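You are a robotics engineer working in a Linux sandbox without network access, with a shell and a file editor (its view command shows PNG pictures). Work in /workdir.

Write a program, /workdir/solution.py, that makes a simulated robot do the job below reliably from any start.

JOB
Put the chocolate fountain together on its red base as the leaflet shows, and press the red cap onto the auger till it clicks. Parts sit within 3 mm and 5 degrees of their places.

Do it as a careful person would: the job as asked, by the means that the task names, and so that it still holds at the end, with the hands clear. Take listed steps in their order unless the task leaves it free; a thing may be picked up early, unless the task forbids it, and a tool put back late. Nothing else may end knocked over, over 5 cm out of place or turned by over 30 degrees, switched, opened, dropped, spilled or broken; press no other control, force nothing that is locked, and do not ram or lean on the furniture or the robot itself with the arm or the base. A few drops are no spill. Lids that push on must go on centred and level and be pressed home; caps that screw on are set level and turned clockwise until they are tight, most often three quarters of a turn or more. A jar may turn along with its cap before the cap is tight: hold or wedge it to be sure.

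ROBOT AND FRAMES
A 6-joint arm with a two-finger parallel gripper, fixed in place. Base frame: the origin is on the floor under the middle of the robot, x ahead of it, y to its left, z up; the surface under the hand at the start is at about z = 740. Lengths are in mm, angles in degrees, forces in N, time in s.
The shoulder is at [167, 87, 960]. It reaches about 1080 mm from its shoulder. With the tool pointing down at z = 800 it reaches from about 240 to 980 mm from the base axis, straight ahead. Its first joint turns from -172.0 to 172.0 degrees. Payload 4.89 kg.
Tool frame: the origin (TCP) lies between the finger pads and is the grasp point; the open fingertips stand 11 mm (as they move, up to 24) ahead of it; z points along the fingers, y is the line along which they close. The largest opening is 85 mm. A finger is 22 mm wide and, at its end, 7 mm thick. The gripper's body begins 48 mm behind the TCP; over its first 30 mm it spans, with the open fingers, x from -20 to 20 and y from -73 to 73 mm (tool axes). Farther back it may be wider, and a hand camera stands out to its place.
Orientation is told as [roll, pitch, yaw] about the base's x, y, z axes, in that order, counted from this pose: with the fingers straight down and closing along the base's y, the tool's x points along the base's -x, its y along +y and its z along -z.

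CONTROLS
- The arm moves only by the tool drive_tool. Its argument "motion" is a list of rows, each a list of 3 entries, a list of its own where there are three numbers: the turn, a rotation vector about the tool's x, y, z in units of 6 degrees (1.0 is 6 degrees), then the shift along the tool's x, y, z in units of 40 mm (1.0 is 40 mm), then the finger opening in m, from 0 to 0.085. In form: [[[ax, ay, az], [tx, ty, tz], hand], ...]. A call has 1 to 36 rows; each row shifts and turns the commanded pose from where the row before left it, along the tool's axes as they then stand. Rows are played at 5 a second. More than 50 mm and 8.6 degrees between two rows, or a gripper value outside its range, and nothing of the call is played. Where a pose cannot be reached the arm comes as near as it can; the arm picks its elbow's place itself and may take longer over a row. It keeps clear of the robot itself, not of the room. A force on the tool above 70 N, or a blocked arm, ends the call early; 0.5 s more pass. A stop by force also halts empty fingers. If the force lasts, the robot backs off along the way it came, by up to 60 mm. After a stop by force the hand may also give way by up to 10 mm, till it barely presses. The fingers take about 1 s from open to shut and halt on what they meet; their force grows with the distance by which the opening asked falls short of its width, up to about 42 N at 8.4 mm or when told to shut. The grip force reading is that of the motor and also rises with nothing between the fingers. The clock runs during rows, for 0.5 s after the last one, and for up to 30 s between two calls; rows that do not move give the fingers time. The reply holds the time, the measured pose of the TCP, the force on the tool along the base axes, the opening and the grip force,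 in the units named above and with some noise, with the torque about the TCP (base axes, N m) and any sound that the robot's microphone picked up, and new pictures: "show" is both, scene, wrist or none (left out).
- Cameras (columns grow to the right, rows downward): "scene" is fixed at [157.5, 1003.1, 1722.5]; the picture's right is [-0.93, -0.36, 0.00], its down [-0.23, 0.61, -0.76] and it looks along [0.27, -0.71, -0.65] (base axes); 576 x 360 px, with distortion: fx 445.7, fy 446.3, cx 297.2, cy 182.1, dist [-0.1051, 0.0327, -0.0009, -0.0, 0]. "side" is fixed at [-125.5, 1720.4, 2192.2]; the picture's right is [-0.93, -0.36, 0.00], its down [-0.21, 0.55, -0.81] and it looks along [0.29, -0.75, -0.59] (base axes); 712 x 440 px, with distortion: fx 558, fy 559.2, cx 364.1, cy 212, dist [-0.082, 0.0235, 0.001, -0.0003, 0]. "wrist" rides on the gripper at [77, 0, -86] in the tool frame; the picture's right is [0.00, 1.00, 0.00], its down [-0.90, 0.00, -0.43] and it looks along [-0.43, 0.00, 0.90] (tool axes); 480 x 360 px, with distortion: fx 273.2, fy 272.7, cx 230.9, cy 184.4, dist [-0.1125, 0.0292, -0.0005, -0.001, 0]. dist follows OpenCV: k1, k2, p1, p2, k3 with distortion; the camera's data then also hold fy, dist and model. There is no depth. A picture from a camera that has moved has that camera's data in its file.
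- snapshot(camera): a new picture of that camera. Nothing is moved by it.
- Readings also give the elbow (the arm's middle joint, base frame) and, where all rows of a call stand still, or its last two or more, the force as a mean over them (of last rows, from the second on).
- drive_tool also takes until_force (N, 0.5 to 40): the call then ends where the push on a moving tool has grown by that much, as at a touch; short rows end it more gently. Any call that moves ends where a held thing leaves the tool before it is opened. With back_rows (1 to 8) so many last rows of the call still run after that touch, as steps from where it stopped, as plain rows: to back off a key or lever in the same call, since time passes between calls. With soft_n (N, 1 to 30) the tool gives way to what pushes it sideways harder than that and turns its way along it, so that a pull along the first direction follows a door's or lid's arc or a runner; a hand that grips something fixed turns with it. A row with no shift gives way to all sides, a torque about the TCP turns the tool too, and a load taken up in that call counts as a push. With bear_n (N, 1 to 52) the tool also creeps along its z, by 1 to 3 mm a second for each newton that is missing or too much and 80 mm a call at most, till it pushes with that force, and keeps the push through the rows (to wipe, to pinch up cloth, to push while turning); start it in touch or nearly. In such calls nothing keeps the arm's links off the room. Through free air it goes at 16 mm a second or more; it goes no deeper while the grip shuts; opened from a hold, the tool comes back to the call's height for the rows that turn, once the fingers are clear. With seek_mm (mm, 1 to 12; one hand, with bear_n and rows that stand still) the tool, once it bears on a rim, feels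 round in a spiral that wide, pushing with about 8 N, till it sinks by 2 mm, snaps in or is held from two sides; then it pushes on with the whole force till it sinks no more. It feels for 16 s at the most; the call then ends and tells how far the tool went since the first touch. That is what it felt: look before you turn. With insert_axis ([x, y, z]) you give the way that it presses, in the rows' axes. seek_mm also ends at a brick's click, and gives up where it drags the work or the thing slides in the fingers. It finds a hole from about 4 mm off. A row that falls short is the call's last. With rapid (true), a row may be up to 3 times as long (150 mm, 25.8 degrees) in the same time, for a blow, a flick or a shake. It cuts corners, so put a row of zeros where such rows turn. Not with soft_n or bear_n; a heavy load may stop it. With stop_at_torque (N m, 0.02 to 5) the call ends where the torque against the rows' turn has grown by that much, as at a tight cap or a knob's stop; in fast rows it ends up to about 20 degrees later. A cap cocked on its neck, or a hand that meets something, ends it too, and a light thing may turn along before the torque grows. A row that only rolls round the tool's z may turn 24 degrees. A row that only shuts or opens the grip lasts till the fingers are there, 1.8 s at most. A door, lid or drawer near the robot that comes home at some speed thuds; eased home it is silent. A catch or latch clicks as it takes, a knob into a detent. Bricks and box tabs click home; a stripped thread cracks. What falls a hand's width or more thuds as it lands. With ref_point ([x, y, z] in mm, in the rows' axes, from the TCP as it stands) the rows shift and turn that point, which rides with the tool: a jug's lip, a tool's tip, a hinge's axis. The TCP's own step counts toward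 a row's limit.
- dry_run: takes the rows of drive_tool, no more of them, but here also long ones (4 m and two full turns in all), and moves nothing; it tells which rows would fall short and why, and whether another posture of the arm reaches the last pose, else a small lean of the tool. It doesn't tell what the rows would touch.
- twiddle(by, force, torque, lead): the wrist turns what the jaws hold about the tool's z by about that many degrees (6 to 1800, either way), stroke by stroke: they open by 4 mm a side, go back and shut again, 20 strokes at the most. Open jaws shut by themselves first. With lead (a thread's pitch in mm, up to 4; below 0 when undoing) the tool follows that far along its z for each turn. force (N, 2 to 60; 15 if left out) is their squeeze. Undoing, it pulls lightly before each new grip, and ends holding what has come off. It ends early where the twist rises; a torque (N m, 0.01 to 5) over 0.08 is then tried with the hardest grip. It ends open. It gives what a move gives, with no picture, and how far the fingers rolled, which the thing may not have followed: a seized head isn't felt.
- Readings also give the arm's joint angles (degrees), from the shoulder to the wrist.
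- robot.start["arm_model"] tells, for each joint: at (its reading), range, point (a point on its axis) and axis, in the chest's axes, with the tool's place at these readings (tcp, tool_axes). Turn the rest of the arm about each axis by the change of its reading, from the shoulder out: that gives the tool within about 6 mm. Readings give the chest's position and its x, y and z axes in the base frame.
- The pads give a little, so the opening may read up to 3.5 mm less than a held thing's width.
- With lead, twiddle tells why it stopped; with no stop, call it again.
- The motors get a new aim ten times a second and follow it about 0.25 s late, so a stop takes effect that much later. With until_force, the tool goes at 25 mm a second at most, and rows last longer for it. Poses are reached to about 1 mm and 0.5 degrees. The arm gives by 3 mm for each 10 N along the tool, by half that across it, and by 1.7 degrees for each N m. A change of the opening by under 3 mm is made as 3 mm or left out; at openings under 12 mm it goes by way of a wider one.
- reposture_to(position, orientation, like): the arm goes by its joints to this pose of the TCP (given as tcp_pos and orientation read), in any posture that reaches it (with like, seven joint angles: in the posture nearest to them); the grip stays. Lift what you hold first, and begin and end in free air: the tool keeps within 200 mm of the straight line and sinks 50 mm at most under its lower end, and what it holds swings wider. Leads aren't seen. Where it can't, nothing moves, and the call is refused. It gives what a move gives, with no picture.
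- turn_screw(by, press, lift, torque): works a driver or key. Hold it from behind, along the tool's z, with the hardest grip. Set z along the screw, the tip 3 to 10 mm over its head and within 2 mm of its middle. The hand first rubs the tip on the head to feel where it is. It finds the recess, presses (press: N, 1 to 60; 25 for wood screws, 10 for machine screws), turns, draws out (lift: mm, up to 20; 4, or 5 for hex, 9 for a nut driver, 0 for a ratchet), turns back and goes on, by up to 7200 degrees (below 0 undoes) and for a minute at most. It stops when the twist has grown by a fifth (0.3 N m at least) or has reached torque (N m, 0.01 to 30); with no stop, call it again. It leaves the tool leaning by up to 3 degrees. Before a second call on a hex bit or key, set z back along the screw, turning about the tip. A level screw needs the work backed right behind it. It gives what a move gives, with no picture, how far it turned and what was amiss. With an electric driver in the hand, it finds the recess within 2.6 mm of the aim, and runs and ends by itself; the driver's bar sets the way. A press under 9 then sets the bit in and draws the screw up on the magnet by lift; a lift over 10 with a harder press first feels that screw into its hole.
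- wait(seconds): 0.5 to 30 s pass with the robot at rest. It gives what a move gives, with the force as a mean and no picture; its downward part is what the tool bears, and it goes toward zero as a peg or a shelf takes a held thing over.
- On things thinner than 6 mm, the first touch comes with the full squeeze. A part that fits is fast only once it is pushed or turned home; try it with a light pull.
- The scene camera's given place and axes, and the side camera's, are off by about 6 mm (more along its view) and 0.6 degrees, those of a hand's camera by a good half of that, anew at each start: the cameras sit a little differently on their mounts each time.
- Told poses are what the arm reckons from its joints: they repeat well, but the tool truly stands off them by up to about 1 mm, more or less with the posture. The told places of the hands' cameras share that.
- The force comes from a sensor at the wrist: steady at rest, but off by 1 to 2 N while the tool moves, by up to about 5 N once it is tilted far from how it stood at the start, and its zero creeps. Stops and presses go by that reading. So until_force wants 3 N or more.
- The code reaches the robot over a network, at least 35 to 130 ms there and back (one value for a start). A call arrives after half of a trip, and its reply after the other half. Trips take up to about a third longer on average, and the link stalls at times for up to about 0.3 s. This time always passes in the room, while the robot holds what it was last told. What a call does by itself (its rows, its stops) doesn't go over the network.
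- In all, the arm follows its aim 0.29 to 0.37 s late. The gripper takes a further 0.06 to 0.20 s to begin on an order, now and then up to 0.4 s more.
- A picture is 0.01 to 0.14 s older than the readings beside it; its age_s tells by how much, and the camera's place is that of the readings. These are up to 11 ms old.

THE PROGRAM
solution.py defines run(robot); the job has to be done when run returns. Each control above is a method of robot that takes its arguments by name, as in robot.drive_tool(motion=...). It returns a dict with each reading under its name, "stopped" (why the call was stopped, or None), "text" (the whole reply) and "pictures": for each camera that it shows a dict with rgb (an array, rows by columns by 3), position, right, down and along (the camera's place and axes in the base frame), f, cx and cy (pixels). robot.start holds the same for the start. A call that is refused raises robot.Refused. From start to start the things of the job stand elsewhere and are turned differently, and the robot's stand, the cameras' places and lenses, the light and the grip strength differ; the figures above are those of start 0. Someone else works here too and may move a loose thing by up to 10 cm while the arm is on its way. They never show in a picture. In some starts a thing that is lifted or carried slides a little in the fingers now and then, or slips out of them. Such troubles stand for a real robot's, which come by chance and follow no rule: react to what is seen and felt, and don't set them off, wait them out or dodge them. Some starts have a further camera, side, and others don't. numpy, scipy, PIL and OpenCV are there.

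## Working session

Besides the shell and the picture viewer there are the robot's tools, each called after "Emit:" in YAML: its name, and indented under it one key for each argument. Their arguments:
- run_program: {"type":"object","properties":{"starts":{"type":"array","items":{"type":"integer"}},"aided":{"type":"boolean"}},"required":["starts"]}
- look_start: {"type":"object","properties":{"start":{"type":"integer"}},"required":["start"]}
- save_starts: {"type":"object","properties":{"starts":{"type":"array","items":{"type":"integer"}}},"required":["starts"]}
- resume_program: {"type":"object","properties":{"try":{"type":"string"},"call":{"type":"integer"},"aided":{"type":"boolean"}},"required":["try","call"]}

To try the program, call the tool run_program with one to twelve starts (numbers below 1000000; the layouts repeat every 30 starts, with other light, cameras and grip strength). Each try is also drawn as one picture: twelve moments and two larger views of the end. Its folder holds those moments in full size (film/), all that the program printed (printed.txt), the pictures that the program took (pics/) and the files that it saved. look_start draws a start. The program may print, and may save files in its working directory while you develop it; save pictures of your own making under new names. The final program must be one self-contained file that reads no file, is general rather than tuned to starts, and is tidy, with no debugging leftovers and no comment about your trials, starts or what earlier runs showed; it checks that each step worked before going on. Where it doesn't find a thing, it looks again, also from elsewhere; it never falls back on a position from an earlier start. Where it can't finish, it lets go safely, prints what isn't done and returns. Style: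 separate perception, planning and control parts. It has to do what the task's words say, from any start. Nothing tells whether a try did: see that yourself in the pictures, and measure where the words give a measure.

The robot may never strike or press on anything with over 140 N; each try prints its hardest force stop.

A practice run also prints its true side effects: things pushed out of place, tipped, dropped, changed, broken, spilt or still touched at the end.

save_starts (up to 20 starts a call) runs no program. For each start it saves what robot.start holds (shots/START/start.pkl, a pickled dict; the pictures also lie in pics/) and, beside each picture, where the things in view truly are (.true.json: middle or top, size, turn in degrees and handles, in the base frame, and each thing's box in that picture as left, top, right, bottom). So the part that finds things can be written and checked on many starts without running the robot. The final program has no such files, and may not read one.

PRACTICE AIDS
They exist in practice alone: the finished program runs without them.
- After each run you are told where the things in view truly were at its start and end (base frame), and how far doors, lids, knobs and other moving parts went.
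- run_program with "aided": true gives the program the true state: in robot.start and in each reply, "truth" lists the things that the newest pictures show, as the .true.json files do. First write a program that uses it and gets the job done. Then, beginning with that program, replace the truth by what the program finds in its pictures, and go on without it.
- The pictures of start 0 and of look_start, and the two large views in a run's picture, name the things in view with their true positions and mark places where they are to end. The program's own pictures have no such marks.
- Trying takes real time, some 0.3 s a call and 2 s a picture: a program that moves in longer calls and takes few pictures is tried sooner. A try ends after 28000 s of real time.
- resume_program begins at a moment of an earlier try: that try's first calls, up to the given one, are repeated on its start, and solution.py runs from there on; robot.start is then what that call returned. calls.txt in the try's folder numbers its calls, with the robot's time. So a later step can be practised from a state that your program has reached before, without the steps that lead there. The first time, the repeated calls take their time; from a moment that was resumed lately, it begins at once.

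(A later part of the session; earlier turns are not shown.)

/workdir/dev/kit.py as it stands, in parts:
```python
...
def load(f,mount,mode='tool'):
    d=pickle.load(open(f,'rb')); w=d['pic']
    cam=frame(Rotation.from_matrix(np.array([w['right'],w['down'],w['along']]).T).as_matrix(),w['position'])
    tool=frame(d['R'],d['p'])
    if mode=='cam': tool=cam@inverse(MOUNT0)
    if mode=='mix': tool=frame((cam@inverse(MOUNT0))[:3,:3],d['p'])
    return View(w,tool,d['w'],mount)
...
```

```bash
cd /workdir && cat src/30_planning.py src/40_control.py
```

```text
# ======================================================================================
# Planning
# ======================================================================================

APPROACH = 55.0                 # length of the straight way into a grip and out of it
HOVER = 12.0                    # how far over the point of entry a part is lined up
LIFT = 40.0                     # how far a part is lifted straight off its place
AMPLE_ROOM = 14.0               # by how much the fingers open wider than a part to take it
SCANT_ROOM = 8.0                # and to leave it, or to take it in a tight place
PINCH = 18.0                    # how far the fingers reach past the rim of a tier's skirt
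PINCHED = 8.0                   # and how far apart the skirt keeps them
FIRM_INSET = 22.0               # how far inside the board's edge the middle of the base has to stand
NUDGE = 45.0                    # the farthest that the base is moved to get there
ROW_TURN = 8.0                  # the most that one row turns the tool
BOX_EDGES = np.array(list(product((0, 1), (0, 1), np.linspace(0, 1, 16))))    # points along a box's upright edges
SIGHT = turn(-14 * Y)           # its z is a line of sight, in the tool frame, that passes clear of the fingers


def subdivided(path, stride):
    """The path with poses put in, no more than stride apart."""
    poses = [path[0]]
    for start, end in zip(path, path[1:]):
        travel, rotation = origin_of(end) - origin_of(start), rotation_of(inverse(start) @ end)
        count = int(np.ceil(max(np.linalg.norm(travel) / stride, np.linalg.norm(rotation) / ROW_TURN) - 1e-3))
        poses += [shift(travel * k / count) @ start @ turn(rotation * k / count) for k in range(1, count + 1)]
    return poses


def backed_off(tool, distance=APPROACH):
    return tool @ shift(-distance * Z)


class Kinematics:
    """The arm's joint angles for a tool pose, elbow up and wrist as at the start."""

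    def __init__(self, start):
        model = start["arm_model"]
        point, axis = np.array(model["point"]), np.array(model["axis"])
        self.foot = start["chest position"] + point[0]
        self.limits = np.delete(model["range"], 2, axis=0) + np.array([(5, -5), (5, -5), (14, -8),
                                                                      (90, -20), (190, -10), (6, -6)])
        self.upper, self.fore = (np.linalg.norm(np.cross(point[b] - point[a], axis[1])) for a, b in ((1, 3), (3, 4)))
        self.side = (point[5] - point[0]) @ axis[1]
        self.link = (point[5] - point[6]) @ axis[5]
        self.hand = (model["tcp"] - point[5]) @ axis[6]

    def solve(self, tool):
        """The joint angles, and the middles of the wrist's housings."""
        across, along = tool[:3, 0], axis_of(tool)
        wrist = origin_of(tool) - self.hand * along - self.foot
        pan = azimuth_of(wrist) - np.degrees(np.arcsin(min(self.side / np.hypot(*wrist[:2]), 1)))
        ahead, aside = heading(pan), heading(pan + 90)
        link = unit(np.cross(aside, along))
        end = wrist + self.link * link
        out, up = end @ ahead, end[2]
        bend = np.arccos(np.clip((out ** 2 + up ** 2 - self.upper ** 2 - self.fore ** 2)
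                                 / (2 * self.upper * self.fore), -1, 1)) if out > 150 else np.pi
        lean = np.arctan2(out, up) - np.arctan2(self.fore * np.sin(bend), self.upper + self.fore * np.cos(bend))
        joints = np.degrees([np.radians(pan), lean, bend, lean + bend + np.arctan2(-link[2], -link @ ahead),
                             np.arccos(np.clip(along @ aside, -1, 1)),
                             np.arctan2(np.cross(link, across) @ along, link @ across)])
        return joints, self.foot + np.array([wrist, end, end - self.side * aside])

    def follows(self, path):
        """Whether the arm reaches the poses, and goes through them without a joint flipping over."""
        joints = np.array([self.solve(tool)[0] for tool in path])
        return (np.all((joints > self.limits[:, 0]) & (joints < self.limits[:, 1]))
                and np.abs(np.diff(joints, axis=0)).max(initial=0) < 60)

    def attitudes(self, start, goal, count):
        """How the tool is turned at so many points from start to goal, if the joints turn evenly."""
        return [turn(pan * Z) @ turn((lean + bend - nod) * Y) @ turn((90 - swing) * X) @ TOOL_DOWN @ turn(roll * Z)
                for pan, lean, bend, nod, swing, roll in np.linspace(self.solve(start)[0], self.solve(goal)[0], count)]

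    def strain(self, tool):
        """A measure of how awkward the arm's posture is."""
        _, _, bend, _, swing, roll = self.solve(tool)[0]
        return (roll / 120) ** 2 + ((swing - 90) / 60) ** 2 + (max(45 - bend, 0) / 25) ** 2


@dataclass(frozen=True, eq=False)
class Grip:
    """A way to hold a part: its body in the tool frame, and how wide it is between the pads."""

    part: Part
    load: Body
    width: float
    cost: float
    by_skirt: bool = False
    hung: np.ndarray = None    # the way down, in the tool frame, when the part was taken


def side_grips(part, upended=False):
    """Grips across the part's axis, with the tool along that axis or slanted to it."""
    holds, flip = (part.upended, part.shape.flip) if upended else (part.holds, np.eye(4))
    for (rank, (lowest, width)), slant in product(enumerate(holds), (0, 25, 35, 45, 55, 65, 75, 90)):
        cosine, sine = np.cos(np.radians(slant)), np.sin(np.radians(slant))
        for depth, side in product((11, 7, 3), (1, -1)) if slant else [(11, 1)]:
            height = lowest + depth * cosine + FINGER_HALF_WIDTH * sine
            pose = shift(Z * (fingertip(width) - depth)) @ turn((180 - side * slant) * Y) @ shift(-height * Z) @ flip
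            yield Grip(part, Body(part.shape, pose), width, rank / 2 + slant / 25 + (11 - depth) / 12 + (side < 0) / 4)


def end_grips(part):
    """Grips by the two ends, for a short part that lies where its sides can't be reached."""
    width = part.shape.height
    for offset, depth in product((0, 4, -4, 8, -8), (7, 3)):
        pose = shift((offset, 0, fingertip(width) - depth)) @ turn(90 * X) @ shift(-part.shape.middle)
        for flip in (0, 180):
            yield Grip(part, Body(part.shape, turn(flip * Z) @ pose), width, 1 + abs(offset) / 6 + (7 - depth) / 6)


def skirt_grips(part):
    """Grips with one finger inside a tier's skirt and one outside, for a tier that lies upside down."""
    pose = shift(Z * (fingertip(PINCHED) - PINCH)) @ turn((part.skirt - 90) * X) @ shift(-part.shape.radius * Y)
    return [Grip(part, Body(part.shape, turn(flip * Z) @ pose), PINCHED, 2, by_skirt=True) for flip in (0, 180)]


def all_grips(part):
    return [*side_grips(part), *side_grips(part, upended=True),
            *(end_grips(part) if part is CAP else skirt_grips(part) if part.skirt else ())]


def lowest_point(body):
    return body.skin[body.skin[:, 2].argmin()]


def toppled(body):
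    """A tier as it comes to rest when it is let go standing on its edge."""
    swing = -angle_between(body.axis, Z) * heading(azimuth_of(body.axis) + 90)
    return body.moved(turn(swing, lowest_point(body)))


def withdrawal(grip, tool):
    """The poses by which the opened fingers leave a part; a pinched tier is let down on the lower finger."""
    body = grip.load.moved(tool)
    if not grip.by_skirt or body.axis[2] < 0:
        return [backed_off(tool)]
    ahead = heading(azimuth_of(body.axis))
    rim = lowest_point(body) - 2 * body.shape.radius * ahead + 32 * Z
    lowered = aligned(tool, unit(ahead - 0.7 * Z), rim) @ shift((PINCH - fingertip(PINCHED)) * Z)
    return [lowered, backed_off(lowered)]


@dataclass(frozen=True, eq=False)
class Move:
    """A tool pose at which a part is taken or left, the pose in free air from which the hand
    comes, and the one to which it goes on."""

    grip: Grip
    opening: float
    before: np.ndarray
    tool: np.ndarray
    after: np.ndarray
    cost: float


class Planner:
    """Chooses viewpoints, grips and routes that the arm reaches and that keep clear of the scene."""

    def __init__(self, start, scene, mount):
        self.kinematics, self.scene, self.mount = Kinematics(start), scene, mount
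        self.failed = []    # tool poses at which a part could not be gripped

    def clearance(self, tool, opening, things, load=None):
        """The least distance (up to 50) of the hand, the wrist and the load from the things."""
        boxes = np.concatenate([finger_boxes(opening), HAND_BOXES])
        housings, to_tool, least = self.kinematics.solve(tool)[1], inverse(tool), 50.0
        for thing in things:
            if np.linalg.norm(thing.middle - housings, axis=1).min() < thing.extent + HOUSING_RADIUS + least:
                least = min(least, np.linalg.norm(thing.skin[:, None] - housings, axis=2).min() - HOUSING_RADIUS)
            points = mapped(to_tool, thing.skin)
            near = points[(np.abs(points - (20, 0, -85)) < np.array([85, 75, 115]) + least).all(1)][:, None]
            gaps = np.maximum(np.maximum(boxes[:, 0] - near, near - boxes[:, 1]), 0)
            least = np.sqrt((gaps ** 2).sum(2).min(initial=max(least, 0) ** 2))
            if load:
                near = points[np.linalg.norm(points - load.middle, axis=1) < load.extent + least]
                least = load.shape.distance(mapped(inverse(load.pose), near)).min(initial=least)
        return least

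    def headroom(self, tool, opening, load=None):
        """The least height of the hand, the wrist and the load over the board or the table."""
        boxes = np.concatenate([finger_boxes(opening), HAND_BOXES])
        edges = (boxes[:, :1] + BOX_EDGES * (boxes[:, 1:] - boxes[:, :1])).reshape(-1, 3)
        points = np.concatenate([mapped(tool, np.concatenate([edges, load.skin]) if load else edges),
                                 self.kinematics.solve(tool)[1] - HOUSING_RADIUS * Z])
        return (points[:, 2] - self.scene.ground(points)).min() - self.scene.clutter

    def leeway(self, tool, opening, things, load=None):
        return np.array([self.clearance(tool, opening, things, load), self.headroom(tool, opening, load)])

    def route(self, start, goal, opening, things, load=None):
        """A clear path from start to goal, if need be with a step out from under something first; or None."""
        def room(tool):
            return sum(self.clearance(pose, opening, things, load) for pose in subdivided([start, tool], 15.0))

        path = self.arch(start, goal, opening, things, load)
        if path:
            return path
        aside = max((shift(45 * heading(azimuth)) @ start for azimuth in range(0, 360, 45)), key=room)
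        path = room(aside) > room(start) * 4 and self.arch(aside, goal, opening, things, load)
        return [aside, *path] if path else None

    def arch(self, start, goal, opening, things, load):
        """A clear path up from start, across, and down to goal, as low as may be; or None."""
        ends = np.array([self.leeway(tool, opening, things, load) for tool in (start, goal)])
        ends -= 0.2 * np.abs(ends)

        def is_clear(tool, growth, ample):
            away = np.linalg.norm([origin_of(tool - start), origin_of(tool - goal)], axis=1, keepdims=True)
            return np.all(self.leeway(tool, opening, things, load) >= np.minimum((ends + growth * away).min(0), ample))

        attitudes = self.kinematics.attitudes(start, goal, 4)
        rises, draws = (None, 0, 40, 80, 130, 190, 260), (0, 0.12, 0.25)
        for margins, rise, draw in product(((0.15, 30), (0, 30), (0, 8)), rises, draws):
            above = [origin_of(tool) * (1 - draw, 1 - draw, 1) for tool in (start, goal)]
            if rise is not None:
                above = [np.array([x, y, max(start[2, 3], goal[2, 3]) + rise]) for x, y, _ in above]
            path = [start, *(shift(point) @ axes for point, axes in zip(np.linspace(*above, 4), attitudes)), goal]
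            poses = subdivided(path, 20.0)[1:]
            if self.kinematics.follows(poses or [goal]) and all(is_clear(tool, *margins) for tool in poses):
                return path[1:]
        return None

    def viewpoints(self, target, way, distance, things, spin=0):
        """Tool poses from which the camera sees the target from about that way and that far, best first."""
        options = []
        swings = [(0, 0), *product((10, 20, 32), range(0, 360, 45))]
        for (swing, azimuth), scale, twist in product(swings, (1, 1.25, 0.85), (0, 40, -40, 90, -90)):
            options.append((swing / 10 + abs(scale - 1) * 5 + abs(twist) / 80, swing, azimuth, scale, twist))
        for _, swing, azimuth, scale, twist in sorted(options):
            towards = axis_of(aligned(np.eye(4), way) @ leaning(azimuth, swing))
            tool = aligned(turn((azimuth_of(target) + spin + twist) * Z) @ TOOL_DOWN, -towards) @ inverse(SIGHT)
            eye = target + towards * distance * scale
            tool = shift(eye - mapped(tool, origin_of(self.mount.pose))) @ tool
            if self.kinematics.follows([tool]) and self.leeway(tool, FULL_OPENING, things).min() > 25:
                yield tool

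    def vantage_points(self, view, hover, load):
        """Tool poses about hover, those first from which most of the fountain shows past the load."""
        def showing(tool):
            return sum(len(view.seen_from(tool).trace(body, 5.0, [load.moved(tool)])[0]) for body in self.scene.stack)

        tools = [shift(aside * heading(azimuth) + up * Z) @ hover
                 for aside, up in ((110, 20), (140, 100), (230, 0)) for azimuth in range(0, 360, 45)]
        return sorted((tool for tool in tools if self.kinematics.follows([tool])), key=showing, reverse=True)

    def failures_at(self, tool):
        offs = (inverse(tool) @ failed for failed in self.failed)
        return sum(np.linalg.norm(origin_of(off)) < 3.5 and np.linalg.norm(rotation_of(off)) < 8 for off in offs)

    def best_move(self, grip, body, course, rooms, limit):
        """The cheapest move at the body, if any costs less than limit; course(tool) gives its free-air poses."""
        square = shift(origin_of(body.pose)) @ turn(azimuth_of(body.axis) * Z) @ turn(angle_between(body.axis, Z) * Y)
        moves = []
        for spin in np.arange(0, 360, 7.5 if grip.part is CAP else 15):
            tool = square @ turn(spin * Z) @ inverse(grip.load.pose)
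            before, after = course(tool)
            if tool[2, 2] < 0.1 and self.kinematics.follows([before, tool, after]):
                cost = max(map(self.kinematics.strain, (before, tool, after))) + 5 * self.failures_at(tool)
                moves += [Move(grip, grip.width + room, before, tool, after, cost + rank)
                          for rank, room in enumerate(rooms)]
        best, things = None, self.scene.things(grip.part)
        for move in sorted(moves, key=lambda move: move.cost):
            if move.cost >= limit:
                break
            gap = min(self.headroom(move.tool, grip.width), self.headroom(move.tool, move.opening))
            if gap < 1 or self.clearance(move.tool, move.opening, [body]) < 1:
                continue
            cost = move.cost + 2 / gap
            for tool in [move.tool, *subdivided([move.before, move.tool, move.after], 25.0)]:
                if cost < limit:
                    gap = self.clearance(tool, move.opening, things)
                    cost = max(cost, move.cost + 10 / gap) if gap > 1.5 else np.inf
            if cost < limit:
                best, limit = replace(move, cost=cost), cost
        return best

    def taking(self, grip, lift, limit=np.inf):
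        return self.best_move(grip, self.scene.parts[grip.part], lambda tool: (backed_off(tool), shift(lift) @ tool),
                              (AMPLE_ROOM, SCANT_ROOM), limit)

    def leaving(self, grip, goal, rise, limit=np.inf):
        return self.best_move(grip, goal, lambda tool: (shift(rise) @ tool, withdrawal(grip, tool)[-1]),
                              (SCANT_ROOM,), limit)

    def transfer(self, part, grips, goals, rise):
        """The best move that takes the part such that it can then be left at one of the goals, and that goal."""
        best, limit = (None, None), np.inf
        for grip in sorted(grips, key=lambda grip: grip.cost):
            take = grip.cost < limit and self.taking(grip, self.lift_of(part), limit - grip.cost)
            for goal in goals if take else ():
                leave = self.leaving(grip, goal, rise, limit - grip.cost - take.cost)
                if leave:
                    best, limit = (take, goal), grip.cost + take.cost + leave.cost
        return best

    def installing(self, part):
        """The best move that takes the part such that it can be put on, or None."""
        goal = self.scene.place_of(part)
        return self.transfer(part, side_grips(part), [goal], goal.axis * (part.entry + HOVER))[0]

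    def lift_of(self, part):
        """The straight way by which the part comes clear."""
        if self.scene.is_on_fountain(part):
            return self.scene.place_of(part).axis * max(part.entry + HOVER - self.scene.misfit(part)[1], HOVER)
        return LIFT * Z

    def free_spots(self, part):
        """Places on the board, well apart, the roomiest first."""
        spots = mapped(self.scene.board.pose, lattice((80, 300, 0), 20.0) + BOARD_THICKNESS * Z)
        others = np.concatenate([thing.skin[::5] for thing in self.scene.things(part)])
        room = np.linalg.norm((spots[:, None] - others)[..., :2], axis=2).min(1)
        way = np.linalg.norm(spots - self.scene.parts[part].middle, axis=1)
        chosen = []
        for spot in spots[np.argsort(way / 10 - np.minimum(room, 120))]:
            if all(np.linalg.norm(spot - other) > 70 for other in chosen):
                chosen.append(spot)
        return chosen[:4]

    def resting_places(self, part, tilts):
        """Where and how the part may be left on the board."""
        for tilt, spot in product(tilts, self.free_spots(part)):
            for azimuth in range(0, 360, 45 if tilt else 360):
                body = Body(part.shape, leaning(azimuth_of(spot) + azimuth, tilt) @ shift(-part.shape.middle))
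                yield body.moved(shift(spot - lowest_point(body) * Z))

    def laying_out(self, part):
        """A move that takes a part which can't be put on from where it lies, and a better place for it."""
        for tilt in part.rests:
            move, goal = self.transfer(part, all_grips(part), list(self.resting_places(part, [tilt])), LIFT * Z)
            if move:
                return move, goal
        return None, None

    def fetching(self, part):
        """The move that takes the part, and the place where it is to be laid out first, if any."""
        direct = self.installing(part)
        if direct and not self.failures_at(direct.tool):
            return direct, None
        move, goal = self.laying_out(part)
        return (move, goal) if move and (not direct or move.cost < direct.cost) else (direct, None)

    def firm_place(self):
        """A level place for the base, near by and away from the board's edge; None if it stands so already."""
        def footing(points):
            inset = self.scene.inset(points)
            return np.maximum(inset, FIRM_INSET - BASE_SHAPE.radius - inset)

        base = self.scene.parts[BASE]
        foot = origin_of(base.pose)
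        if footing(foot) > FIRM_INSET and self.scene.is_upright:
            return None
        spots = base.middle + lattice((NUDGE, NUDGE, 0), 2.0)
        spots[:, 2] = self.scene.ground(spots)
        others = np.concatenate([thing.skin[::3] for thing in self.scene.things(BASE)])
        room = np.linalg.norm((spots[:, None] - others)[..., :2], axis=2).min(1) - BASIN_SHAPE.radius
        way = np.linalg.norm((spots - base.middle)[:, :2], axis=1)
        merit = np.minimum(footing(spots), 2 * FIRM_INSET) + 3 * np.minimum(room, 10) - way / 10
        return replace(base, pose=aligned(base.pose, Z, spots[np.where(way <= NUDGE, merit, -np.inf).argmax()]))

# ======================================================================================
# Control
# ======================================================================================

FAST, SLOW, GUARDED, CREEP = 44.0, 10.0, 4.0, 2.0    # mm a row
TOUCH = 5.0                                          # the push at which a guarded move stops
MAX_ROWS = 36


class Setback(Exception):
    """A step has not worked, and may be tried again."""


class Arm:
    """Drives the tool along paths and keeps track of the commanded pose."""

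    def __init__(self, robot):
        self.robot, self.reading = robot, robot.start
        self.aim, self.opening, self.clicked = self.tool, FULL_OPENING, False
        picture = robot.start["pictures"]["wrist"]
        axes = Rotation.from_matrix(np.array([picture[name] for name in ("right", "down", "along")]).T).as_matrix()
        self.mount = Mount(inverse(self.tool) @ frame(axes, picture["position"]))

    @property
    def tool(self):
        axes = Rotation.from_euler("xyz", self.reading["orientation"], degrees=True).as_matrix()
        return frame(axes, self.reading["tcp_pos"]) @ TOOL_DOWN

    @property
    def width(self):
        return self.reading["grip_width"]

    def drive(self, path=(), stride=FAST, rest=0, show="none", **options):
        """Follow the path, then stand still for some rows; tells whether it went without a stop."""
        poses = subdivided([self.aim, *path], stride)
        poses += [poses[-1]] * rest
        while len(poses) > 1:
            part, poses = poses[:MAX_ROWS + 1], poses[MAX_ROWS:]
            steps = [inverse(start) @ end for start, end in zip(part, part[1:])]
            rows = [[(rotation_of(step) / 6).tolist(), (origin_of(step) / 40).tolist(), self.opening / 1000]
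                    for step in steps]
            try:
                self.reading = self.robot.drive_tool(motion=rows, show=show if len(poses) <= 1 else "none", **options)
            except self.robot.Refused as refusal:
                raise Setback(f"a move was refused ({refusal})") from refusal
            self.clicked |= any(sound in str(self.reading.get("heard")) for sound in ("snap", "click"))
            self.settle(part)
            if self.reading["stopped"]:
                return False
        return True

    def settle(self, poses):
        """Work out where the commanded pose has come to lie on the poses just played."""
        tool, self.aim = self.tool, poses[-1]
        if self.reading["stopped"]:
            self.aim = min(subdivided(poses, 0.2), key=lambda pose: np.linalg.norm(origin_of(pose - tool)))
        off = inverse(self.aim) @ tool
        if np.linalg.norm(origin_of(off)) > 1.2 or np.linalg.norm(rotation_of(off)) > 0.5:
            self.aim = tool

    def touch(self, goal, stride=CREEP, force=TOUCH):
        """Go straight towards goal; tells whether something was met."""
        return not self.drive([goal], stride, until_force=force)

    def feel(self, way):
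        """Feel round for the hole that the held part has missed, pushing along way."""
        self.drive(rest=4, bear_n=9, seek_mm=4, insert_axis=(way @ self.aim[:3, :3]).tolist())
        self.drive([shift(-6 * way) @ self.aim], GUARDED)

    def set_fingers(self, opening):
        self.opening = min(opening, FULL_OPENING)
        self.drive(rest=3)

    def look(self, path=()):
        """Follow the path and take a picture at its end; None if the arm was stopped."""
        if self.drive(path, rest=3, show="wrist"):
            return View(self.reading["pictures"]["wrist"], self.tool, self.width, self.mount)
        return None
```

```bash
cd /workdir && cat dev/kit.py | head -80; python - <<'E'
import pickle
for n in (38,47,48,49,50):
    r=pickle.load(open(f'/workdir/runs/026_start510/p{n:03d}.pkl','rb'))
    print(n,[{k:t[k] for k in t if k in('name','centre','tilt')} for t in r['truth'] if 'auger'==t['name']])
E
cat src/10_models.py
```

```text
import sys,glob,pickle,os,time,json
sys.path.insert(0,'/workdir')
exec(''.join(open(f).read() for f in sorted(glob.glob('/workdir/src/*.py'))))
def log(*a): pass
from mont import mont
np.set_printoptions(precision=2,suppress=True,linewidth=200)
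MOUNT0=frame(Rotation.from_matrix(np.array([[0,1,0],[-0.9024,0,-0.4309],[-0.4309,0,0.9024]]).T).as_matrix(),(77,0,-86.6))
KEY=dict(base=BASE,basin=BASIN,au=AUGER,tw=TOWER,lt=LARGE_TIER,mt=MIDDLE_TIER,st=SMALL_TIER,cr=CROWN,cap=CAP)
TN=dict(base='fountain base',basin='fountain basin',au='auger',tw='fountain tower',lt='large tier',mt='middle tier',st='small tier',cr='fountain crown',cap='auger cap')
def load(f,mount,mode='tool'):
    d=pickle.load(open(f,'rb')); w=d['pic']
    cam=frame(Rotation.from_matrix(np.array([w['right'],w['down'],w['along']]).T).as_matrix(),w['position'])
    tool=frame(d['R'],d['p'])
    if mode=='cam': tool=cam@inverse(MOUNT0)
    if mode=='mix': tool=frame((cam@inverse(MOUNT0))[:3,:3],d['p'])
    return View(w,tool,d['w'],mount)
def truth(s):
    T={}
    for f in glob.glob(f'/workdir/shots/{s%30}/pics/*.true.json'):
        for t in json.load(open(f))['things']: T[t['name']]=t
    if os.path.exists(f'/workdir/runs/008_start{s%30}/truth.pkl'): T.update(pickle.load(open(f'/workdir/runs/008_start{s%30}/truth.pkl','rb')))
    if len(T)<11:
        for d in glob.glob('/workdir/runs/0*_start*'):
            if int(d.split('start')[1])%30==s%30:
                for f in sorted(glob.glob(d+'/p00[1-7].pkl')):
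                    for t in pickle.load(open(f,'rb')).get('truth') or (): T.setdefault(t['name'],t)
    return T
def draw(view,bodies,S=3,crop=None,others=(),fingers=False,gam=0.8):
    im=cv2.resize((255*(view.rgb[:,:,::-1]/255)**gam).astype('u1'),None,fx=S,fy=S,interpolation=cv2.INTER_CUBIC)
    for b in bodies:
        P,u,n,sg=view.trace(b,3.0,[*others,*(o for o in bodies if o is not b)])
        if not len(u): continue
        m,c=view.layer(b.shape.tone).nearest_edge(u,n,sg,1.5)
        for p,mm,cc in zip(u,m,c):
            cv2.circle(im,tuple(np.round(((p+0.5)*S-0.5)).astype(int)),1 if S>2 else 0,(0,255,0) if abs(mm)<0.7 and cc>0.4 else (255,0,255),-1)
    if fingers:
        for box in finger_boxes(view.opening):
            c=view.lens(mapped(inverse(view.mount.pose),np.array(list(product(*box.T)))))
            cv2.polylines(im,[cv2.convexHull(np.round((c+.5)*S-.5).astype(np.int32))],True,(255,255,0))
    if crop:
        c=np.clip(view.project(bodies[0].middle),crop,np.array([480,360])-crop).astype(int); im=im[(c[1]-crop)*S:(c[1]+crop)*S,(c[0]-crop)*S:(c[0]+crop)*S]
    return im.copy()
def rload(d,n,mount):
    r=pickle.load(open(f'/workdir/runs/{d}/p{n:03d}.pkl','rb'))
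    tool=frame(Rotation.from_euler('xyz',r['orientation'],degrees=True).as_matrix(),r['tcp_pos'])@TOOL_DOWN
    v=View(r['pictures']['wrist'],tool,r['grip_width'],mount); v.truth={t['name']:t for t in r.get('truth') or ()}
    return v
def mount_of(d,o):
    v=pickle.load(open(f'/workdir/runs/{d}/p001.pkl','rb')); return Mount(frame(MOUNT0[:3,:3],o))
load_=load
import ast,re
def run_mount(d):
    for l in open(f'/workdir/runs/{d}/log.txt'):
        if l.startswith('MOUNT'): m=Mount(np.array(ast.literal_eval(l[6:])))
    return m
def looks(d,pat,k=2):
    """numbers of the k picture calls before each log line that matches"""
    out,last=[],[]
    for l in open(f'/workdir/runs/{d}/log.txt'):
        m=re.match(r'   #(\d+)',l)
        if m and os.path.exists(f'/workdir/runs/{d}/p{int(m[1]):03d}.pkl'): last.append(int(m[1]))
        elif re.search(pat,l): out.append((last[-k:],l.strip()))
    return out
def tbody(view,k):
    t=view.truth[TN[k]]; p=KEY[k]; return Body(p.shape,shift(t['centre'])@shift(-p.shape.middle))
38 [{'name': 'auger', 'centre': [551.0, 104.0, 891.0], 'tilt': 0}]
47 [{'name': 'auger', 'centre': [551.0, 104.0, 891.0], 'tilt': 0}]
48 [{'name': 'auger', 'centre': [551.0, 104.0, 891.0], 'tilt': 0}]
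49 [{'name': 'auger', 'centre': [551.0, 104.0, 891.0], 'tilt': 0}]
50 [{'name': 'auger', 'centre': [551.0, 104.0, 891.0], 'tilt': 0}]

# ======================================================================================
# Models of the parts, the furniture and the hand
# ======================================================================================

TABLE_Z = 740.0
BOARD_THICKNESS = 9.0
BOARD_Z = TABLE_Z + BOARD_THICKNESS

# How a corner of a profile shows in a picture: only as an outline, always, as the edge of a dark hole,
# as the edge of a bore that is dark while the part stands on the board, or not at all.
SMOOTH, CREASE, HOLE, BORE, UNSEEN = range(5)


class Solid:
    """A solid of revolution; its profile (radius, height, mark) runs anticlockwise."""

    def __init__(self, profile, tone="colour"):
        self.r, self.z, self.mark = np.array(profile, float).T
        self.tone = tone
        dr, dz = np.roll(self.r, -1) - self.r, np.roll(self.z, -1) - self.z
        self.length = np.hypot(dr, dz)
        self.tr, self.tz = dr / self.length, dz / self.length
        self.convex = np.roll(self.tr, 1) * self.tz - np.roll(self.tz, 1) * self.tr > 0
        self.radius, self.height = self.r.max(), self.z.max()
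        self.middle = Z * self.height / 2
        self.flip = turn(180 * X, self.middle)
        self.lookalikes = [self.flip]    # motions that change little of its picture

    @cached_property
    def plain(self):
        """The solid as it shows in the hand or on the fountain."""
        solid = copy(self)
        solid.mark = np.where(self.mark == BORE, UNSEEN, self.mark)
        return solid

    def rings(self, spacing):
        """Corner index and angle of evenly spaced points on the corners' circles."""
        counts = np.where(self.r > 0, np.maximum(2 * np.pi * self.r / spacing, 10), 0).astype(int)
        corner = np.repeat(np.arange(len(counts)), counts)
        return corner, np.concatenate([np.arange(n) * 2 * np.pi / max(n, 1) for n in counts])

    def contour(self, eye, spacing):
        """Points where edges would show from eye, their tangents, and the way to their bright side."""
        distance, bearing = np.hypot(eye[0], eye[1]) + 1e-9, np.arctan2(eye[1], eye[0])
        corner, angle = self.rings(spacing)
        r, z, mark = self.r[corner], self.z[corner], self.mark[corner]
        before, after = (self.tz[side] * (distance * np.cos(angle - bearing) - r) - self.tr[side] * (eye[2] - z) > 0
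                         for side in (corner - 1, corner))
        outline = (before != after) & self.convex[corner]
        from_inside = (mark >= HOLE) & ((eye[2] - z) * (z - self.height / 2) < 0)
        keep = (mark != UNSEEN) & ~from_inside & (outline | (mark != SMOOTH) & (before | after))
        out = np.stack([np.cos(angle), np.sin(angle), 0 * angle], -1)[keep]
        pieces = [(out * r[keep, None] + Z * z[keep, None], np.cross(Z, out), out * (mark[keep, None] >= HOLE))]
        for side in np.flatnonzero(self.tz > 0.1):
            cosine = (self.r[side] + self.tr[side] / self.tz[side] * (eye[2] - self.z[side])) / distance
            if abs(cosine) < 1:
                count = max(int(self.length[side] / spacing), 1)
                run = (np.arange(count)[:, None] + 0.5) * self.length[side] / count
                for sign in (-1, 1):
                    out = heading(np.degrees(bearing + sign * np.arccos(cosine)))
                    tangent = out * self.tr[side] + Z * self.tz[side]
                    points = out * self.r[side] + Z * self.z[side] + run * tangent
                    pieces.append((points, tangent + 0 * points, 0 * points))
        return tuple(np.concatenate(column) for column in zip(*pieces))

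    def hides(self, points, eye):
        """Which of the points lie behind the solid's surface as seen from eye."""
        ray = unit(eye - points)
        x, y, z, dx, dy, dz = np.hstack([points, ray]).T[:, :, None]
        level, slope = self.tz * self.r + self.tr * (z - self.z), self.tr * dz
        a = self.tz ** 2 * (dx * dx + dy * dy) - slope ** 2 + 1e-12
        b = self.tz ** 2 * (x * dx + y * dy) - level * slope
        c = self.tz ** 2 * (x * x + y * y) - level ** 2
        root = np.sqrt(np.maximum(b * b - a * c, 0))
        t = np.stack([(root - b) / a, (-root - b) / a])
        dr, dh = np.hypot(x + t * dx, y + t * dy) - self.r, z + t * dz - self.z
        run, off = dr * self.tr + dh * self.tz, dr * self.tz - dh * self.tr
        return ((t > 0.7) & (run > 0) & (run < self.length) & (np.abs(off) < 0.02)).any(axis=(0, 2))

    def distance(self, points):
        """How far the points are from the surface."""
        dr, dz = np.hypot(points[:, :1], points[:, 1:2]) - self.r, points[:, 2:] - self.z
        run = np.clip(dr * self.tr + dz * self.tz, 0, self.length)
        return np.hypot(dr - run * self.tr, dz - run * self.tz).min(axis=1)

    @cached_property
    def skin(self):
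        """Points some 5 mm apart all over the surface."""
        circles = []
        for r, z, tr, tz, length in zip(self.r, self.z, self.tr, self.tz, self.length):
            for run in np.arange(0, length, 5.0):
                angle = np.linspace(0, 2 * np.pi, int(1.3 * (r + run * tr)) + 1, endpoint=False)
                circles.append(np.stack([(r + run * tr) * np.cos(angle), (r + run * tr) * np.sin(angle),
                                         0 * angle + z + run * tz], -1))
        return np.concatenate(circles)


class Screw(Solid):
    """A solid of revolution with a right-handed flight wound round it."""

    def __init__(self, profile, radius, pitch, start, end):
        super().__init__(profile)
        self.radius, self.pitch, self.start, self.end = radius, pitch, start, end
        self.lookalikes = [turn(flip * X, Z * (start + end) / 2) @ shift(laps * pitch * Z)
                           for flip in (0, 180) for laps in (-1, 0, 1) if flip or laps]

    def flight(self, spacing):
        turns = (self.end - self.start) / self.pitch
        angle = np.arange(0, 2 * np.pi * turns, spacing / self.radius)
        out = np.stack([np.cos(angle), np.sin(angle), 0 * angle], -1)
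        rise = self.pitch / (2 * np.pi)
        points = out * self.radius + Z * (self.start + rise * angle[:, None])
        return points, unit(np.cross(Z, out) * self.radius + Z * rise)

    def contour(self, eye, spacing):
        points, tangents = self.flight(spacing)
        return tuple(map(np.concatenate, zip(super().contour(eye, spacing), (points, tangents, 0 * points))))

    def hides(self, points, eye):
        ray = unit(eye - points)
        a = (ray[:, :2] ** 2).sum(1) + 1e-9
        b = (points * ray)[:, :2].sum(1)
        root = np.sqrt(np.maximum(b * b - a * ((points[:, :2] ** 2).sum(1) - self.radius ** 2), 0))
        enter, leave = np.maximum((-b - root) / a, 1.0), (root - b) / a
        chord = points[:, None] + np.linspace(enter, leave, 12).T[:, :, None] * ray[:, None]
        wound = np.unwrap(np.arctan2(chord[..., 1], chord[..., 0])) / (2 * np.pi)
        lap = np.floor((chord[..., 2] - self.start) / self.pitch - wound)
        among = (chord[:, 1:, 2] > self.start) & (chord[:, 1:, 2] < self.end)
        return super().hides(points, eye) | (leave > enter) & ((np.diff(lap) != 0) & among).any(1)

    def distance(self, points):
        beside = np.hypot(points[:, 0], points[:, 1]) - self.radius
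        beyond = np.maximum(self.start - points[:, 2], points[:, 2] - self.end)
        return np.minimum(super().distance(points), np.hypot(np.maximum(beside, 0), np.maximum(beyond, 0)))

    @cached_property
    def skin(self):
        return np.concatenate([super().skin, self.flight(4.0)[0]])


class Panel:
    """A flat rectangle, given by its middle and two half sides; framed if wood is seen all round it."""

    tone = "wood"

    def __init__(self, middle, half_a, half_b, framed):
        self.middle, self.halves = np.array(middle, float), np.array([half_a, half_b], float)
        self.radius, self.framed = np.linalg.norm(self.halves.sum(0)), framed

    def contour(self, eye, spacing):
        pieces = []
        for (across, along), sign in product((self.halves, self.halves[::-1]), (-1, 1)):
            run = np.linspace(-0.93, 0.93, int(2 * np.linalg.norm(along) / spacing) + 2)[:, None]
            points = self.middle + sign * across + run * along
            pieces.append((points, unit(along) + 0 * points, self.framed * sign * unit(across) + 0 * points))
        return tuple(np.concatenate(column) for column in zip(*pieces))

    def hides(self, points, eye):
        normal = np.cross(*self.halves)
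        share = (self.middle - points) @ normal / ((eye - points) @ normal)
        hit = points + share[:, None] * (eye - points) - self.middle
        return (share > 0.01) & (share < 1) & (np.abs(hit @ np.linalg.pinv(self.halves)) < 1).all(1)

    @cached_property
    def skin(self):
        runs = (np.linspace(-1, 1, int(np.linalg.norm(half) / 4)) for half in self.halves)
        return self.middle + np.stack(np.meshgrid(*runs), -1).reshape(-1, 2) @ self.halves


def tier_shape(bore, radius):
    collar, span = bore + 3, radius - bore - 3
    return Solid([(bore + 0.1, 15.3, CREASE), (radius - 0.56 * span, 11.7, UNSEEN), (radius - 0.22 * span, 7.7, UNSEEN),
                  (radius - 2.2, 0, UNSEEN), (radius, 0, CREASE),
                  (radius - 0.04 * span, 4.8, SMOOTH), (radius - 0.17 * span, 9.2, SMOOTH),
                  (radius - 0.55 * span, 13.5, SMOOTH), (collar, 16.4, CREASE), (collar, 29, SMOOTH),
                  (collar - 0.9, 30, CREASE), (bore - 0.2, 30, BORE)])


BASE_SHAPE = Solid([(0, 0, UNSEEN), (63, 0, UNSEEN), (64.3, 11, SMOOTH), (62, 28.3, SMOOTH), (57, 58, SMOOTH),
                    (55.6, 58.1, CREASE), (56, 61, CREASE), (11.7, 62, HOLE), (11.8, 66.3, SMOOTH),
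                    (8.7, 70, SMOOTH), (4, 70, SMOOTH), (4, 84.2, SMOOTH), (2, 88, SMOOTH), (0, 88, UNSEEN)])
BASIN_SHAPE = Solid([(12.3, 0, UNSEEN), (60, 0, SMOOTH), (80, 35, SMOOTH), (81, 36, CREASE), (75.7, 36, CREASE),
                     (58, 3, UNSEEN), (29.3, 3, SMOOTH), (29.3, 26.4, CREASE), (27.3, 26.4, HOLE),
                     (26, 20, UNSEEN), (26, 3, UNSEEN), (12.3, 3, CREASE)])
AUGER_SHAPE = Screw([(0, 0, UNSEEN), (7.7, 0, SMOOTH), (8, 21, SMOOTH), (5, 26, SMOOTH), (5, 132, SMOOTH),
                     (9, 137, SMOOTH), (9, 141, CREASE), (3.9, 141, CREASE), (3.9, 150.2, SMOOTH),
                     (2.6, 152, CREASE), (0, 152, UNSEEN)], radius=12, pitch=20, start=10, end=130)
TOWER_SHAPE = Solid([(23, 0, UNSEEN), (25.4, 0, SMOOTH), (25.4, 58, CREASE), (22.4, 58, UNSEEN),
                     (22.4, 85, SMOOTH), (21.6, 86, CREASE), (19.4, 86, UNSEEN), (19.4, 113, SMOOTH),
                     (18.6, 114, CREASE), (16.4, 114, UNSEEN), (16.4, 141, SMOOTH), (15.8, 142, CREASE),
                     (14.2, 142, HOLE), (14.2, 50, UNSEEN)])
CROWN_SHAPE = Solid([(18.8, 0, CREASE), (20.5, 0, CREASE), (20.5, 8, UNSEEN), (27.1, 12, CREASE), (27.1, 22, CREASE),
                     (25.7, 22, CREASE), (25.7, 13.5, UNSEEN), (13.3, 9.3, CREASE), (18.8, 8.8, UNSEEN)])
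CAP_SHAPE = Solid([(5.5, 0, CREASE), (11, 0, CREASE), (11, 24.8, SMOOTH), (8.4, 28, CREASE), (0, 28, UNSEEN),
                   (0, 14, UNSEEN), (4.3, 14, UNSEEN), (4.3, 1.5, UNSEEN)])
PEG_SHAPE = Solid([(0, 0, UNSEEN), (4, 0, UNSEEN), (4, 20, UNSEEN), (0, 20, UNSEEN)])    # the auger stands on it
BOARD = Panel((0, 0, BOARD_THICKNESS / 2), (140, 0, 0), (0, 380, 0), framed=True)
LEAFLET = Panel((76, 0, 133), (76, 0, 131), (0, 210, 0), framed=False)


@dataclass(frozen=True, eq=False)
class Part:
    """A part of the fountain; heights are along its axis."""

    name: str
    shape: Solid
    seat: float             # height of its place over the underside of the base
    entry: float            # how far over its place it comes clear of the parts below
    guided: float           # how far over its place it can't catch on anything any more
    holds: tuple            # where it may be gripped: the height that the fingers reach down to, and the diameter
    upended: tuple = ()     # the same for the part upside down
    skirt: float = 0.0      # the slope of its skirt, if that may be pinched
    tilt: float = 15.0      # by how much it may well lean before it is touched
    rests: tuple = (0,)     # the tilts at which it may be left on the board, the best first


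ON_EDGE = (0, 33, 41, 49, 57, 63)    # tilts from which a tier settles upright

BASE = Part("base", BASE_SHAPE, 0, 0, 0, ((72, 8),))
BASIN = Part("basin", BASIN_SHAPE, 62, 26, 5.5, ((8, 58.4),))
AUGER = Part("auger", AUGER_SHAPE, 70, 19, 12, ((112, 24), (85, 24)), ((112, 24), (75, 24)), rests=(90,))
TOWER = Part("tower", TOWER_SHAPE, 66, 156, 15, ((118, 32.8), (90, 38.8)), ((112, 50.8), (90, 50.8)),
             tilt=60, rests=(0, 86))
LARGE_TIER = Part("large tier", tier_shape(23, 60.3), 108, 114, 20, ((19, 52),), skirt=29, rests=ON_EDGE)
MIDDLE_TIER = Part("middle tier", tier_shape(20, 49.3), 136, 86, 20, ((19, 46),), skirt=37, rests=ON_EDGE)
SMALL_TIER = Part("small tier", tier_shape(17, 38.3), 163.5, 59, 20, ((19, 40),), skirt=45, rests=(*ON_EDGE, 126))
CROWN = Part("crown", CROWN_SHAPE, 200, 22, 5.5, ((10, 54),), ((13, 41), (1, 54)), rests=(0, 64, 75, 85))
CAP = Part("cap", CAP_SHAPE, 212, 11, 6, ((9, 22), (12.5, 22)), ((9, 22), (16, 22)), tilt=90, rests=(90,))
ORDER = (BASE, BASIN, AUGER, TOWER, LARGE_TIER, MIDDLE_TIER, SMALL_TIER, CROWN, CAP)

FULL_OPENING = 85.0
FINGER_HALF_WIDTH = 11.0
TOOL_DOWN = turn(180 * Y)


def fingertip(opening):
    """How far the fingertips stand ahead of the TCP; the fingers swing on parallel links."""
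    return np.sqrt(57.5 ** 2 - (opening / 2 - 5.5) ** 2) - 33


def finger_boxes(opening):
    """Boxes (low corner, high corner) in the tool frame that enclose both fingers."""
    inner, tip = opening / 2, fingertip(opening)
    boxes = np.array([[(-11, inner, tip - 38), (11, inner + 7.5, tip)],
                      [(-9, inner + 5, tip - 40), (9, inner + 14, tip - 14)],
                      [(-19, inner + 1, tip - 60), (19, inner + 22, tip - 36)],
                      [(-20, inner / 2 + 6, -80), (20, inner + 32, tip - 52)]])
    return np.concatenate([boxes, np.sort(boxes * (1, -1, 1), axis=1)])


HAND_BOXES = np.array([[(-20, -38, -80), (20, 38, -48)],       # palm
                       [(-40, -40, -200), (40, 40, -78)],      # body and flange
                       [(-58, -22, -135), (-30, 22, -85)],     # connector
                       [(30, -12, -135), (80, 12, -95)],       # camera bracket
                       [(58, -20, -122), (104, 20, -76)]])     # camera

HOUSING_RADIUS = 62.0                                          # of the wrist joints
```

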